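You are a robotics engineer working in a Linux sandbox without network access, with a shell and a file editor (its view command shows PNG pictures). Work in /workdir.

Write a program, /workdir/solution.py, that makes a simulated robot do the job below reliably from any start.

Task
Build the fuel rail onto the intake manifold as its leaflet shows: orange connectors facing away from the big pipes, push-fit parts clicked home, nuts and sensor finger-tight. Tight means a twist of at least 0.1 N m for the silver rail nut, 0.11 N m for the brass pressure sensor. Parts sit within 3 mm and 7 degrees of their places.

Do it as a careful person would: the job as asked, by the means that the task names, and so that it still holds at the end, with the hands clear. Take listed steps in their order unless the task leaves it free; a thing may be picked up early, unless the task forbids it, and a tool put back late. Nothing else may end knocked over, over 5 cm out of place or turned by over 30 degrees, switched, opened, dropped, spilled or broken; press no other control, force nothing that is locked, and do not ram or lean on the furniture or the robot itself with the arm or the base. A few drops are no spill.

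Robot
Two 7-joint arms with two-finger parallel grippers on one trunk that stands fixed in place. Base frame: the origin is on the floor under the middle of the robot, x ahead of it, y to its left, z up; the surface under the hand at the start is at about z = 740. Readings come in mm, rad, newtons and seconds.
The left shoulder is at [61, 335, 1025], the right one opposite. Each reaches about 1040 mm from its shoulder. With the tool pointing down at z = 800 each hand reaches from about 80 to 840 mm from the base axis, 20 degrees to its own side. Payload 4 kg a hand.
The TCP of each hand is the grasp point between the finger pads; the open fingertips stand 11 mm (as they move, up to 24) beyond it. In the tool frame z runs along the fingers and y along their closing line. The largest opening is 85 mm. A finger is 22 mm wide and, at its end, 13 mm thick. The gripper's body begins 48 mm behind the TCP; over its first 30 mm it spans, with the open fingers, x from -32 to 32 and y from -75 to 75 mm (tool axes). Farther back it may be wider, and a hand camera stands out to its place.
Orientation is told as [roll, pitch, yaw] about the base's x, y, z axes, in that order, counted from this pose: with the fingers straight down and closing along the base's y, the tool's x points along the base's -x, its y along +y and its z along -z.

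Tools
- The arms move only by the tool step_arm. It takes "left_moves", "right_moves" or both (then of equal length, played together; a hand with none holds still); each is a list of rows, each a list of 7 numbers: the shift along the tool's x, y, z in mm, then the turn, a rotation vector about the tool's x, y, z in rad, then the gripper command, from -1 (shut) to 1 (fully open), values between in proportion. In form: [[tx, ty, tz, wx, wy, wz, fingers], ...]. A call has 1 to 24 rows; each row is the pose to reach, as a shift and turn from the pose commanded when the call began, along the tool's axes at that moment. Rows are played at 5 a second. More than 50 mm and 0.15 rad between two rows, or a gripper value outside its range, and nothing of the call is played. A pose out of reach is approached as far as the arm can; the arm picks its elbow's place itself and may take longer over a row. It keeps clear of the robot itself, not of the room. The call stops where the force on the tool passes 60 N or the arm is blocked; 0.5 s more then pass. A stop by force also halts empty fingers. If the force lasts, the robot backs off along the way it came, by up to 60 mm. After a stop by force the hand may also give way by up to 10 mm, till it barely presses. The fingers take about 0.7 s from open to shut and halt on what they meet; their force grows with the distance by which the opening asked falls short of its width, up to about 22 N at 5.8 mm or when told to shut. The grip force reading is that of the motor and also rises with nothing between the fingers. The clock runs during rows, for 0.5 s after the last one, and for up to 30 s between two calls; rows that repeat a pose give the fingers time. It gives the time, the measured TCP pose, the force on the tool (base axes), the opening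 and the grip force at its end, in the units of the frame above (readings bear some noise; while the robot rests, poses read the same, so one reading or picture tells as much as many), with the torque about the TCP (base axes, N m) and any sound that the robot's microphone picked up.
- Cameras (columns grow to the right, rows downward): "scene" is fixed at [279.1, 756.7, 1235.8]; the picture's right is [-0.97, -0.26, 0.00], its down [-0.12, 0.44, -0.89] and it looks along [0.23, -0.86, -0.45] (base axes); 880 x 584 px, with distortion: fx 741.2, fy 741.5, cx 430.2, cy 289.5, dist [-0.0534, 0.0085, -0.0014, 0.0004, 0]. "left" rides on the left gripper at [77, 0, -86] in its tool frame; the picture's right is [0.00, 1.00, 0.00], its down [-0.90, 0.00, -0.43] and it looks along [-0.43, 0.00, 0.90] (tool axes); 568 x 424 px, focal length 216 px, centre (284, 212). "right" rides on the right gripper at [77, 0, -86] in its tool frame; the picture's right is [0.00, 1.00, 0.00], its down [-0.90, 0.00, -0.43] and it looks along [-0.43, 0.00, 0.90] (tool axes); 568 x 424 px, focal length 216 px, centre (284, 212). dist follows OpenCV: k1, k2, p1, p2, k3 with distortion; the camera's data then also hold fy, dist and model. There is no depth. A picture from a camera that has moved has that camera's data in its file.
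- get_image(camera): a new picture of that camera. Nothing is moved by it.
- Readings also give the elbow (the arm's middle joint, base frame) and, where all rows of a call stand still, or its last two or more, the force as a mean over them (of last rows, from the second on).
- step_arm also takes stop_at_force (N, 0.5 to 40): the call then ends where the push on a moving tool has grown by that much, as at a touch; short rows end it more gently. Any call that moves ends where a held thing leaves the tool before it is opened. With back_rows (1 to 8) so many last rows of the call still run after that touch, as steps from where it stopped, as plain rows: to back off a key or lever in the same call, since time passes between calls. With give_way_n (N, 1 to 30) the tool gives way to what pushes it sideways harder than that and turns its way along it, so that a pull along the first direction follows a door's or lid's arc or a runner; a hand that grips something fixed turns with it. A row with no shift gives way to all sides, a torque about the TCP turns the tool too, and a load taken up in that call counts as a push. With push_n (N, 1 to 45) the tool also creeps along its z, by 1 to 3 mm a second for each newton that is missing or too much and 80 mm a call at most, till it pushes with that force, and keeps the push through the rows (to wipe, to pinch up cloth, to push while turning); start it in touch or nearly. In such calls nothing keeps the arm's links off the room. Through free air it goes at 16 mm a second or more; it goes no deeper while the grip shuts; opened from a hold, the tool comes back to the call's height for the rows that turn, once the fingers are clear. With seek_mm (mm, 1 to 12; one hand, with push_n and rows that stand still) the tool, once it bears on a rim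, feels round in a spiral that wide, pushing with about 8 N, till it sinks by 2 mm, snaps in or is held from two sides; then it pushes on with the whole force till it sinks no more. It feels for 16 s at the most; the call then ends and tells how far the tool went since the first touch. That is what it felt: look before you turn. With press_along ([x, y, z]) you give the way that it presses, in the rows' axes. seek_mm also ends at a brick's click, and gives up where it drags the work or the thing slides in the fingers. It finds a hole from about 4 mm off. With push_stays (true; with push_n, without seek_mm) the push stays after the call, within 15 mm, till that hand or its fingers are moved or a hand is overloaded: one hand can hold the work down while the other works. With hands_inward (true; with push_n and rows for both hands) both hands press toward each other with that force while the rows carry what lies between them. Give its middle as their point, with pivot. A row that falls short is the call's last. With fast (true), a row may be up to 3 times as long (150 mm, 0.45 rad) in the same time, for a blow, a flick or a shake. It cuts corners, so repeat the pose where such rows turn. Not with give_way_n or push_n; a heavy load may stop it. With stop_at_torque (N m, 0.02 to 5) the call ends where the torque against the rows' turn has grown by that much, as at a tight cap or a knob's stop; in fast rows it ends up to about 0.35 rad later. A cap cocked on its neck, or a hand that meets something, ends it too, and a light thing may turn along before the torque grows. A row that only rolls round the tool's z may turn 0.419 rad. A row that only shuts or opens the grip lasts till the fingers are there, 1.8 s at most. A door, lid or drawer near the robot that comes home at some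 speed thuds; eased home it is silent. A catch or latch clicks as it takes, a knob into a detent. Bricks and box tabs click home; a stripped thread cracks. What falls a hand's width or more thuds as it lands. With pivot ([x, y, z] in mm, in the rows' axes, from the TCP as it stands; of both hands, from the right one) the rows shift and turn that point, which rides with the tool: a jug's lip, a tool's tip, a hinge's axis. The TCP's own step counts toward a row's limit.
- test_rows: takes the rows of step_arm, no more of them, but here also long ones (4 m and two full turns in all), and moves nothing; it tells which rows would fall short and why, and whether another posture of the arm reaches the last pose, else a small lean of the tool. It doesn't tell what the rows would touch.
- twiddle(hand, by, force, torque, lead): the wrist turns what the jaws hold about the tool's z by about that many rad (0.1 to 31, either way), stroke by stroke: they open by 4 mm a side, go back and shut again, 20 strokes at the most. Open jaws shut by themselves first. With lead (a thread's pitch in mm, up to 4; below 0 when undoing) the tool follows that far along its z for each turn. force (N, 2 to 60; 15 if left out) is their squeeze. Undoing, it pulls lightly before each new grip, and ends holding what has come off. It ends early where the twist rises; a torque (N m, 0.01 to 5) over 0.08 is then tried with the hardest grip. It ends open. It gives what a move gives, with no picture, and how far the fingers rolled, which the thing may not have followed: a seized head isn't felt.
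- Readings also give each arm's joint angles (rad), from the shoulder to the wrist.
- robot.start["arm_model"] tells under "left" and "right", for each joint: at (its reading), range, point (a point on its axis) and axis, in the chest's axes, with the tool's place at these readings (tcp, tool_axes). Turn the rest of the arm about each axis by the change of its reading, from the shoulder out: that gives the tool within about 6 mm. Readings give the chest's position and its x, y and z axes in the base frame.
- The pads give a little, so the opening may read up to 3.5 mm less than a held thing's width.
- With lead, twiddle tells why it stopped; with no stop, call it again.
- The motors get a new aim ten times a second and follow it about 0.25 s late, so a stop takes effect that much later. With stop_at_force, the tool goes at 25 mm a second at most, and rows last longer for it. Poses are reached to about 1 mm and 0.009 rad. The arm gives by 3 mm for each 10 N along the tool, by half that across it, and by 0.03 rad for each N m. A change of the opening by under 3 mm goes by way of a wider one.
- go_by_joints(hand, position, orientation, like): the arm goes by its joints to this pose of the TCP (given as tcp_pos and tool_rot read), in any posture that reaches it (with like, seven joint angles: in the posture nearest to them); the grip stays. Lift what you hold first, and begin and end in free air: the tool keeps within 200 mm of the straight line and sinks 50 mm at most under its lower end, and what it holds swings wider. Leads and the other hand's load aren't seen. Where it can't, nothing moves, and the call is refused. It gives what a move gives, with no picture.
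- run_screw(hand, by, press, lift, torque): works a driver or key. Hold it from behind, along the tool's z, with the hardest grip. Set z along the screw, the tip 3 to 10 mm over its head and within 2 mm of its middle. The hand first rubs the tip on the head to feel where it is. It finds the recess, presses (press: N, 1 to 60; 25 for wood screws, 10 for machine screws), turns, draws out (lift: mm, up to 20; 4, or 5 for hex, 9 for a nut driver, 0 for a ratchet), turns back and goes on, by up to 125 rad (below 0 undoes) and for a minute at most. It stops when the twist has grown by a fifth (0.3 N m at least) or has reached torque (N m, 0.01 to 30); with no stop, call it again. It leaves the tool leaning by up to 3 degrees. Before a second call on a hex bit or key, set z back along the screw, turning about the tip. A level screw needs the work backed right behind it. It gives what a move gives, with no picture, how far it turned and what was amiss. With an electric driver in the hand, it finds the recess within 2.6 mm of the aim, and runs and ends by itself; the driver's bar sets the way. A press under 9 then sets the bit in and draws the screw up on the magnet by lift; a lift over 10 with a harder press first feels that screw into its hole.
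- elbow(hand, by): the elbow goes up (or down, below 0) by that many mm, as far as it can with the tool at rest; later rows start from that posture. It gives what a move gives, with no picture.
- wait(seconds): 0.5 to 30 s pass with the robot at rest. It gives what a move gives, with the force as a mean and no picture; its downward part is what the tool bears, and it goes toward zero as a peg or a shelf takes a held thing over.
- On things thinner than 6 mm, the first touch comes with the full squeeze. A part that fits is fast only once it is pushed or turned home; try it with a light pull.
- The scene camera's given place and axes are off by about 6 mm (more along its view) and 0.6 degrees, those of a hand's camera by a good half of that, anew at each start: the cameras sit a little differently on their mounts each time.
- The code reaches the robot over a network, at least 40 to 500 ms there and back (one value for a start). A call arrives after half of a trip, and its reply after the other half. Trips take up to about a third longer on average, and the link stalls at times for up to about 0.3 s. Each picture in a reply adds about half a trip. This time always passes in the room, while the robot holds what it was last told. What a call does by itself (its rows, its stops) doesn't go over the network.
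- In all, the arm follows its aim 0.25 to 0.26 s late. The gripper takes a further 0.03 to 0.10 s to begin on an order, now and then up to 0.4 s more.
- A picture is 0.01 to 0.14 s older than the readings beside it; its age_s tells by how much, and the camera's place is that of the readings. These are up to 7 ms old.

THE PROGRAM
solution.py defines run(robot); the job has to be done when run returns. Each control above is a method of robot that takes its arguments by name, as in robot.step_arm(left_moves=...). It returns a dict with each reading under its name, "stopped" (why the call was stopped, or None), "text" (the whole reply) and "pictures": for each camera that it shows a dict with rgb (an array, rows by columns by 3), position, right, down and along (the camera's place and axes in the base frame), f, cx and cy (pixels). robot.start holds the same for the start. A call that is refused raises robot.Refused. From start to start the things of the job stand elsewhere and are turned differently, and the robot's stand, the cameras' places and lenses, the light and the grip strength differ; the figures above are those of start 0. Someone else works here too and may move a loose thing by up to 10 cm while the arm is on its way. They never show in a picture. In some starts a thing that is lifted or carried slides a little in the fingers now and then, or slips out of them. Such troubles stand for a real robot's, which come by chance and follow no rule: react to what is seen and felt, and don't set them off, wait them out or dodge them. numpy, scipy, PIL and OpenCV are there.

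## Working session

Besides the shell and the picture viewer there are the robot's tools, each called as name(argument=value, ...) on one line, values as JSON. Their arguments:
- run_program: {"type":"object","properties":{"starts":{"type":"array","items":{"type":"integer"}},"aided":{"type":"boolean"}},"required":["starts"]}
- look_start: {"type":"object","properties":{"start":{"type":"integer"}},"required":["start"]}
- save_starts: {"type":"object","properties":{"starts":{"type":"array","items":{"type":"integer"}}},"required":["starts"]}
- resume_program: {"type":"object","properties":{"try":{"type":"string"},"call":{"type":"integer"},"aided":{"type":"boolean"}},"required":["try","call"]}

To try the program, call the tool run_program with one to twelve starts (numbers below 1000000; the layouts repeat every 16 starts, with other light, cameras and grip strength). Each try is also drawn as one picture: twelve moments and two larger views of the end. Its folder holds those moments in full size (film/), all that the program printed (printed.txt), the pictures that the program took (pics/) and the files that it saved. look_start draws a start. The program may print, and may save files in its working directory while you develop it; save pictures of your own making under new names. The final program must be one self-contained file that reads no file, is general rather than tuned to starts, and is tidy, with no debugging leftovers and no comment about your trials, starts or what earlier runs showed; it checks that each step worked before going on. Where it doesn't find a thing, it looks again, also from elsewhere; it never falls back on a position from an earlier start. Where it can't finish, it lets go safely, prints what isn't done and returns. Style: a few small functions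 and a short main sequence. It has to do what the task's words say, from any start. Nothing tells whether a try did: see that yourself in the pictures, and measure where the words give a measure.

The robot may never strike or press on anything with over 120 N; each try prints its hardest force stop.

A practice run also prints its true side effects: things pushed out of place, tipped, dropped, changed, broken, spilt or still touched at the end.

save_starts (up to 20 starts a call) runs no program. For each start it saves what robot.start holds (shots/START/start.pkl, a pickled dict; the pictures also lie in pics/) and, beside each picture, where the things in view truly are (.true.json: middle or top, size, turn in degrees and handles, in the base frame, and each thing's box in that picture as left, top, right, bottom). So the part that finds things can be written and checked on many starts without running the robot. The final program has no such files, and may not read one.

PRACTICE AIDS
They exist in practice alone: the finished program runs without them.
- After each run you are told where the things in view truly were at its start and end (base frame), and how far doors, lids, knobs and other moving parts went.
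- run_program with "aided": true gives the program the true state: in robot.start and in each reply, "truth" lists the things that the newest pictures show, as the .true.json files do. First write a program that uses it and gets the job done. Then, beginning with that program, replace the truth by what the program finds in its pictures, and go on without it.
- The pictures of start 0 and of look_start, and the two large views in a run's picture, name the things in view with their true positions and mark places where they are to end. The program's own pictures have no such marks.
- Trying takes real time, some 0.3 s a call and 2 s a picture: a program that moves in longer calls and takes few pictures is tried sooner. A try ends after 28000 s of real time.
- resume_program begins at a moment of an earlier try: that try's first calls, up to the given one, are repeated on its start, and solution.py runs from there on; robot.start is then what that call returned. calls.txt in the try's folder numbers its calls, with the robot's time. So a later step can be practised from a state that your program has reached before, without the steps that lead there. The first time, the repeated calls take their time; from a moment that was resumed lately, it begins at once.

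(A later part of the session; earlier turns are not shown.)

```bash
cd /workdir && ls && ls src dev && wc -l src/*.py
```

```text
dev
dump.py
lg.sh
mk.sh
pics
runs
shots
show.py
solution.py
src
src_v1
src_v2
start0
dev:
all7.sh
arm.py
b1.py
b1.sh
base.py
big.pkl
cachebig.py
cal0.py
cal1.py
cal2.py
found0.pkl
found1.pkl
found10.pkl
found11.pkl
found12.pkl
found13.pkl
found14.pkl
found15.pkl
found2.pkl
found3.pkl
found4.pkl
found5.pkl
found6.pkl
found7.pkl
found8.pkl
found9.pkl
geo.py
h1.py
lib.py
m1.py
m2.py
m3.py
mech.py
n1.py
n2.py
ortho.py
p1.py
p2.py
p3.py
p4.py
p5.py
p6.py
p7.py
par.sh
q1.py
q2.py
q3.py
q4.py
q5.py
q6.py
t1.py
t10.py
t11.py
t12.py
t13.py
t14.py
t2.py
t3.py
t4.py
t5.py
t6.py
t7.py
t8.py
t9.py
v.py
w0.pkl
w1.pkl
w10.pkl
w11.pkl
w12.pkl
w13.pkl
w14.pkl
w15.pkl
w2.pkl
w3.pkl
w4.pkl
w5.pkl
w6.pkl
w7.pkl
w8.pkl
w9.pkl
x0.py
x1.py
x2.py
x3.py
x4.py
x5.py
x6.py
x7.py
x_post.py
x_rail.py

src:
a_geometry.py
b_models.py
c_vision.py
d_parts.py
dev_log.py
e_arm.py
f_plan.py
g_bench.py
h_job.py
  206 src/a_geometry.py
  117 src/b_models.py
  170 src/c_vision.py
  132 src/d_parts.py
   14 src/dev_log.py
  170 src/e_arm.py
  113 src/f_plan.py
  244 src/g_bench.py
  302 src/h_job.py
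 1468 total
```

```bash
cd /workdir && cat src/a_geometry.py src/e_arm.py
```

```text
"""Builds the fuel rail onto the intake manifold, as its leaflet shows.

Lengths are in mm, angles in rad, and a pose is a 4 x 4 matrix in the base frame. Every thing is a
list of rods and boxes, which serves to find it in the hand cameras and to keep the hands off it.
"""
from collections import namedtuple
from contextlib import suppress
from functools import cache
from itertools import product

import cv2
import numpy as np
from numpy import pi
from numpy.linalg import inv, norm
from scipy.optimize import least_squares
from scipy.spatial.transform import Rotation


class Trouble(Exception):
    """A step did not work out."""


class OutOfReach(Trouble):
    """An arm fell short of its goal."""


# ---------------------------------------------------------------- poses and solids

Piece = namedtuple("Piece", "pose half is_round bore colour has_edges", defaults=[True])


def frame(at=(0, 0, 0), turn=(0, 0, 0)):
    pose = np.eye(4)
    pose[:3, :3], pose[:3, 3] = Rotation.from_rotvec(turn).as_matrix(), at
    return pose


def frames(axes, angles):
    """Poses at the origin, one for each row of Euler angles."""
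    poses = np.tile(np.eye(4), (len(angles), 1, 1))
    poses[:, :3, :3] = Rotation.from_euler(axes, angles).as_matrix()
    return poses


def apply(pose, points):
    return np.asarray(points, float) @ pose[:3, :3].T + pose[:3, 3]


def raised(pose, by):
    return frame((0, 0, by)) @ pose


def rotvec(pose):
    return Rotation.from_matrix(pose[:3, :3]).as_rotvec()


def apart(first, second):
    return norm(first[:3, 3] - second[:3, 3])


def tilt(pose):
    return np.arccos(np.clip(pose[..., 2, 2], -1, 1))


def wrap(angle):
    return (angle + pi) % (2 * pi) - pi


def rod(colour, radius, low, high, x=0, y=0, bore=0):
    half = np.array([radius, radius, (high - low) / 2])
    return Piece(frame((x, y, (low + high) / 2)), half, True, bore, colour)


def box(colour, at, size, turn=(0, 0, 0)):
    return Piece(frame(at, turn), np.array(size) / 2, False, 0, colour)


def block(x0, x1, y0, y1, top):
    return box("", ((x0 + x1) / 2, (y0 + y1) / 2, top / 2), (x1 - x0, y1 - y0, top))


def placed(model, pose):
    return [piece._replace(pose=pose @ piece.pose) for piece in model]


def distances(points, pieces):
    """How far each piece is from each point; below 0 where the point is inside."""
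    poses, half, is_round = (np.array([piece[k] for piece in pieces]) for k in range(3))
    local = (np.reshape(points, (1, -1, 3)) - poses[:, None, :3, 3]) @ poses[:, :3, :3]
    x, y, z = (abs(local[..., k]) - half[:, k, None] for k in range(3))
    x[is_round], y[is_round] = np.hypot(local[is_round, :, 0], local[is_round, :, 1]) - half[is_round, :1], -1e3
    return np.sqrt(x.clip(0) ** 2 + y.clip(0) ** 2 + z.clip(0) ** 2) + np.maximum(np.maximum(x, y), z).clip(None, 0)


def near(points, pieces, reach):
    """The pieces within reach of any of the points."""
    return [piece for piece, gap in zip(pieces, distances(points, pieces).min(1)) if gap < reach] if pieces else []


def clearance(points, pieces):
    """The least distance between the points and the pieces, or 30 if it is more."""
    return distances(points, pieces).min(initial=30) if pieces else 30


def corners(piece):
    return apply(piece.pose, np.array(list(product((-1, 1), repeat=3))) * piece.half)


def crossing(starts, rays, piece):
    """At what multiples of the rays they enter and leave the piece."""
    start, ray, half = apply(inv(piece.pose), starts), rays @ piece.pose[:3, :3] + 1e-9, piece.half - 0.15
    ends = np.stack([(-half - start) / ray, (half - start) / ray])
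    enter, leave = ends.min(0).max(-1), ends.max(0).min(-1)
    if piece.is_round:
        span = (ray[..., :2] ** 2).sum(-1)
        nearest = -(start * ray)[..., :2].sum(-1) / span
        chord = np.sqrt((nearest ** 2 - ((start[..., :2] ** 2).sum(-1) - half[0] ** 2) / span).clip(0))
        enter, leave = np.maximum(enter, nearest - chord), np.minimum(leave, nearest + chord)
    return enter, leave


def hidden(points, eye, pieces):
    """Which points have a piece between them and the eye."""
    hit = np.zeros(len(points), bool)
    for piece in pieces:
        enter, leave = crossing(points, eye - points, piece)
        hit |= np.maximum(enter, 0) < np.minimum(leave, 1)
    return hit


class Relief:
    """How high the solids stand over each mm of the bench, once grown by each of some margins."""

    def __init__(self, solids, level, margins):
        self.corner, self.size = np.array([50, -700]), np.array([900, 1400])
        heights = np.zeros(self.size, np.float32)
        for piece in solids:
            cells = (corners(piece)[:, :2] - self.corner).round().astype(int).clip(0, self.size - 1)
            (x0, y0), (x1, y1) = cells.min(0), cells.max(0)
            feet = np.mgrid[x0:x1 + 1, y0:y1 + 1, :1].reshape(3, -1).T + (*self.corner, 0)
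            enter, leave = crossing(feet, np.array([0, 0, 1]), piece)
            patch = heights[x0:x1 + 1, y0:y1 + 1]
            patch[:] = np.maximum(patch, (leave * (enter < leave)).reshape(patch.shape))
        discs = (np.uint8(np.hypot(*np.mgrid[-r:r + 1, -r:r + 1]) < r + 0.4) for r in margins)
        grown = [cv2.dilate(heights, disc).ravel() + r for disc, r in zip(discs, margins)]
        self.heights = np.maximum(grown, np.float32(level + 0.7))

    def lack(self, points):
        """For each margin, how far each point would have to rise to keep it."""
        x, y = ((points[:, k] - (self.corner[k] - 0.5)).astype(int) for k in (0, 1))
        return self.heights.take(x * self.size[1] + y, 1, mode="clip") - points[:, 2]


def skin(pieces, gap):
    """Points all over the pieces, about `gap` apart; each with its normal and its piece's number."""
    def spread(low, high):
        return np.linspace(low, high, int((high - low) / gap) + 2)

    found = []
    for number, piece in enumerate(pieces):
        x, y, z = piece.half
        if piece.is_round:
            circles = [(x, h, 0) for h in spread(-z, z)]
            circles += [(r, s * z, s) for r in spread(piece.bore, x)[:-1] for s in (-1, 1)]
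            faces = [(r * np.cos(a), r * np.sin(a), h, np.cos(a) * (not s), np.sin(a) * (not s), s)
                     for r, h, s in circles for a in spread(-pi * r, pi * r)[1:] / max(r, 1)]
        else:
            faces = [(*point, *(np.eye(3)[k] * np.sign(point[k])))
                     for point in product(spread(-x, x), spread(-y, y), spread(-z, z))
                     for k in range(3) if abs(point[k]) == piece.half[k]]
        faces = np.array(faces)
        found.append(np.c_[apply(piece.pose, faces[:, :3]), faces[:, 3:] @ piece.pose[:3, :3].T, [number] * len(faces)])
    found = np.vstack(found)
    return found[distances(found[:, :3], pieces).min(0) > -0.1]


def line(start, end):
    """Points along an edge, each with the edge's direction."""
    length = norm(end - start)
    count = int(np.clip(length / 2.3, 2, 40))
    points = start + np.outer((np.arange(count) + 0.5) / count, end - start)
    return np.c_[points, np.tile((end - start) / length, (count, 1))]


def ring(radius, height):
    angle = np.linspace(0, 2 * pi, int(np.clip(radius * 4, 4, 36)), endpoint=False)
    c, s = np.cos(angle), np.sin(angle)
    return np.c_[radius * c, radius * s, height + 0 * c, -s, c, 0 * c]


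def outline(piece, eye):
    """The edges of a piece as they would show from the eye."""
    radius, _, half = piece.half
    if piece.is_round:
        x, y, _ = apply(inv(piece.pose), eye)
        edges = [ring(r, z) for r in (radius, piece.bore) if r for z in (-half, half)]
        for angle in np.arctan2(y, x) + np.arccos(min(1, radius / np.hypot(x, y))) * np.array([-1, 1]):
            top = np.array([radius * np.cos(angle), radius * np.sin(angle), half])
            edges.append(line(top * [1, 1, -1], top))
    else:
        edges = [line(np.roll([-1, a, b], k) * piece.half, np.roll([1, a, b], k) * piece.half)
                 for k, a, b in product(range(3), (-1, 1), (-1, 1))]
    edges = np.vstack(edges)
    return np.c_[apply(piece.pose, edges[:, :3]), edges[:, 3:] @ piece.pose[:3, :3].T]


# ---------------------------------------------------------------- the arms

def tool(at, yaw, lean=(0, 0)):
    """A tool pose: fingers down, camera towards `yaw`, then the wrist leant towards x and y."""
    return frame(at, (-lean[1], lean[0], 0)) @ frame(turn=(0, 0, yaw)) @ frame(turn=(pi, 0, 0))


def heading(poses):
    camera = poses[..., :2, 0] + poses[..., :2, 2] * poses[..., 2, :1] / (1.000001 - poses[..., 2, 2:3])
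    return np.arctan2(camera[..., 1], camera[..., 0])


def tool_terms(pose):
    """The arguments of tool() for this pose, in one row."""
    return np.r_[pose[:3, 3], heading(pose), -pose[:2, 2] * (pi - tilt(pose)) / (norm(pose[:2, 2]) + 1e-12)]


@cache
def hand_skin(*widths):
    """Points all over the hand at these openings."""
    return np.vstack([skin(model[part], gap)[:, :3] for model in map(hand_model, widths)
                      for part, gap in ((slice(4), 2.5), (slice(4, 8), 5), (slice(8, None), 10))])


class Arm:
    UPPER, FORE, HAND = 420, 315, 310

    def __init__(self, robot, side):
        self.robot, self.side, self.sign = robot, side, 1 if side == "left" else -1
        self.shoulder = np.array([60, 335 * self.sign, 1025])
        self.home = tool((380, 490 * self.sign, 1060), 0)
        self.mount, self.opening, self.heard = np.eye(4), 85, ""
        self.note(robot.start)

    def note(self, reply, aim=None):
        """Takes in a reply. The aim that rows count from is drawn towards the pose measured."""
        def reading(name):
            return reply[f"{self.side}_{name}"]

        self.pose = frame(reading("tcp_pos"))
        turn = Rotation.from_euler("xyz", reading("tool_rot")) * Rotation.from_euler("y", pi)
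        self.pose[:3, :3] = turn.as_matrix()
        self.width, self.wrist = reading("gripper_width"), reading("joint angles")[6]
        self.heard += str(reply.get("heard") or "")
        if aim is None or reply["stopped"] or "out of reach" in reply["text"] or apart(aim, self.pose) > 6:
            self.aim = self.pose
        else:
            error = inv(aim) @ self.pose
            self.aim = aim @ frame(0.3 * error[:3, 3], 0.3 * rotvec(error))
        log_reply(self, reply)  #DEV
        return reply

    def call(self, control, **arguments):
        try:
            return control(**arguments)
        except self.robot.Refused as refusal:
            raise Trouble(f"the robot refused: {refusal}") from refusal

    def is_parked(self):
        return apart(self.pose, self.home) < 15

    def is_holding(self):
        return self.opening == 0 and self.width > 4

    def has_clicked(self):
        return self.heard.rfind("snap") > self.heard.rfind("pop")

    def stretch(self, poses):
        """From the shoulder to the wrist."""
        return poses[..., :3, 3] - self.HAND * poses[..., :3, 2] - self.shoulder

    def bearing(self, poses):
        return np.arctan2(self.stretch(poses)[..., 1], self.stretch(poses)[..., 0])

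    def strain(self, poses):
        """How awkward poses are for this arm with its elbow up; infinite where the wrist would reach a
        limit or come in line with the forearm, where it may flip over."""
        def in_tool_axes(slope):
            way = np.stack([np.cos(bearing) * np.cos(slope), np.sin(bearing) * np.cos(slope), -np.sin(slope)], -1)
            return np.einsum("...i,...ij->j...", way, poses[..., :3, :3])

        length, bearing = norm(self.stretch(poses), axis=-1), self.bearing(poses)
        droop = np.arccos(((length ** 2 + self.FORE ** 2 - self.UPPER ** 2) / (2 * self.FORE * length)).clip(-1, 1))
        slope = droop - np.arcsin(self.stretch(poses)[..., 2] / length)
        (x, y, ahead), back = in_tool_axes(slope), in_tool_axes(slope + pi / 2)[2]
        aside = np.sqrt((1 - ahead ** 2 - back ** 2).clip(0))
        twist = np.maximum(abs(np.arctan2(y, x)), abs(wrap(heading(poses) - bearing)))
        within = (length > 290) & (length < 710) & (bearing * self.sign > -1.2)
        within &= (twist < 2.7) & (ahead > -0.3) & (back > 0.3 - 0.4 * aside)
        return np.where(within, 0.04 * twist ** 2 + ((length - 480) / 400) ** 2 + ((length - 500) / 260) ** 4, np.inf)

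    def eased(self, pose):
        """The pose, with the wrist leant towards the shoulder as far as the arm's length asks."""
        for _ in range(30):
            if norm(self.stretch(pose)) < 718:
                break
            axis = np.cross(pose[:3, 2], self.stretch(pose))
            pose = pose @ frame(turn=0.015 * axis @ pose[:3, :3] / norm(axis))
        return pose

    def path(self, goals, step):
        """Poses from here through the goals in straight lines, turning the way the wrist allows."""
        def unwound(pose, middle):
            terms = tool_terms(pose)
            terms[3] = middle + wrap(terms[3] - middle)
            return terms

        path = [unwound(self.aim, self.bearing(self.aim) - self.sign * self.wrist)]
        for goal in map(self.eased, goals):
            change = unwound(goal, self.bearing(goal)) - path[-1]
            count = int(max(norm(change[:3]) / step, (abs(change[3]) + norm(change[4:])) / 0.13)) + 1
            path += list(np.linspace(path[-1], path[-1] + change, count + 1)[1:])
        return [tool(terms[:3], terms[3], terms[4:]) for terms in path[1:]]

    def play(self, poses, **options):
        steps = [inv(self.aim) @ pose for pose in poses]
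        rows = [[*map(float, (*step[:3, 3], *rotvec(step), self.opening / 42.5 - 1))] for step in steps]
        return self.note(self.call(self.robot.step_arm, **{f"{self.side}_moves": rows}, **options), poses[-1])

    def go(self, *goals, step=45, **options):
        """Moves through the goals; returns why it stopped early, if it did."""
        path = self.path(goals, step)
        for first in range(0, len(path), 24):
            reply = self.play(path[first:first + 24], **options)
            if reply["stopped"] or "out of reach" in reply["text"]:
                return reply["stopped"] or "out of reach"

    def feel(self, goal, force, step=5):
        """Moves slowly till the push grows by this force; returns how far above the goal it ends."""
        stopped = self.go(goal, step=step, stop_at_force=force)
        if stopped and "force" not in stopped:
            raise Trouble(stopped)
        return self.pose[2, 3] - goal[2, 3]

    def vantage(self, pose, relief):
        """The pose, raised till the hand has room at any opening."""
        pose = self.eased(pose)
        return raised(pose, relief.lack(apply(pose, hand_skin(0, 40, 85))).max(initial=0))

    def travel(self, goal, relief, load=np.empty((0, 3))):
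        """Goes up, across and down to the goal, as low as the relief allows for the hand and its load."""
        points = np.vstack([hand_skin(round(self.width)), load])
        for step in (25 if len(load) else 45, 15):
            height = max(pose[2, 3] + relief.lack(apply(pose, points)).max() for pose in self.path([self.aim, goal], 15))
            turns = [raised(pose, height - pose[2, 3]) for pose in (self.aim, goal) if height > pose[2, 3] + 1]
            stopped = self.go(*np.repeat([*turns, goal], 2, 0), step=step)
            if stopped and stopped != "out of reach":
                raise Trouble(f"the {self.side} hand did not get through: {stopped}")
            if apart(self.pose, goal) < 6:
                return
        raise OutOfReach(f"the {self.side} hand fell short")

    def grip(self, opening):
        if opening != self.opening:
            self.opening, aim = opening, self.aim
            self.play([aim])
            self.aim = aim

    def twiddle(self, angle):
        """Screws on what is between the fingers; tells whether it came tight."""
        reply = self.note(self.call(self.robot.twiddle, hand=self.side, by=angle, lead=PITCH, torque=TIGHT))
        self.opening = self.width
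        return "torque asked for" in str(reply["stopped"])

    def look(self):
        picture = self.robot.get_image(camera=self.side)["pictures"][self.side]
        log_view(self, picture)  #DEV
        return View(picture, self.mount, placed(hand_model(self.width), self.pose))
```

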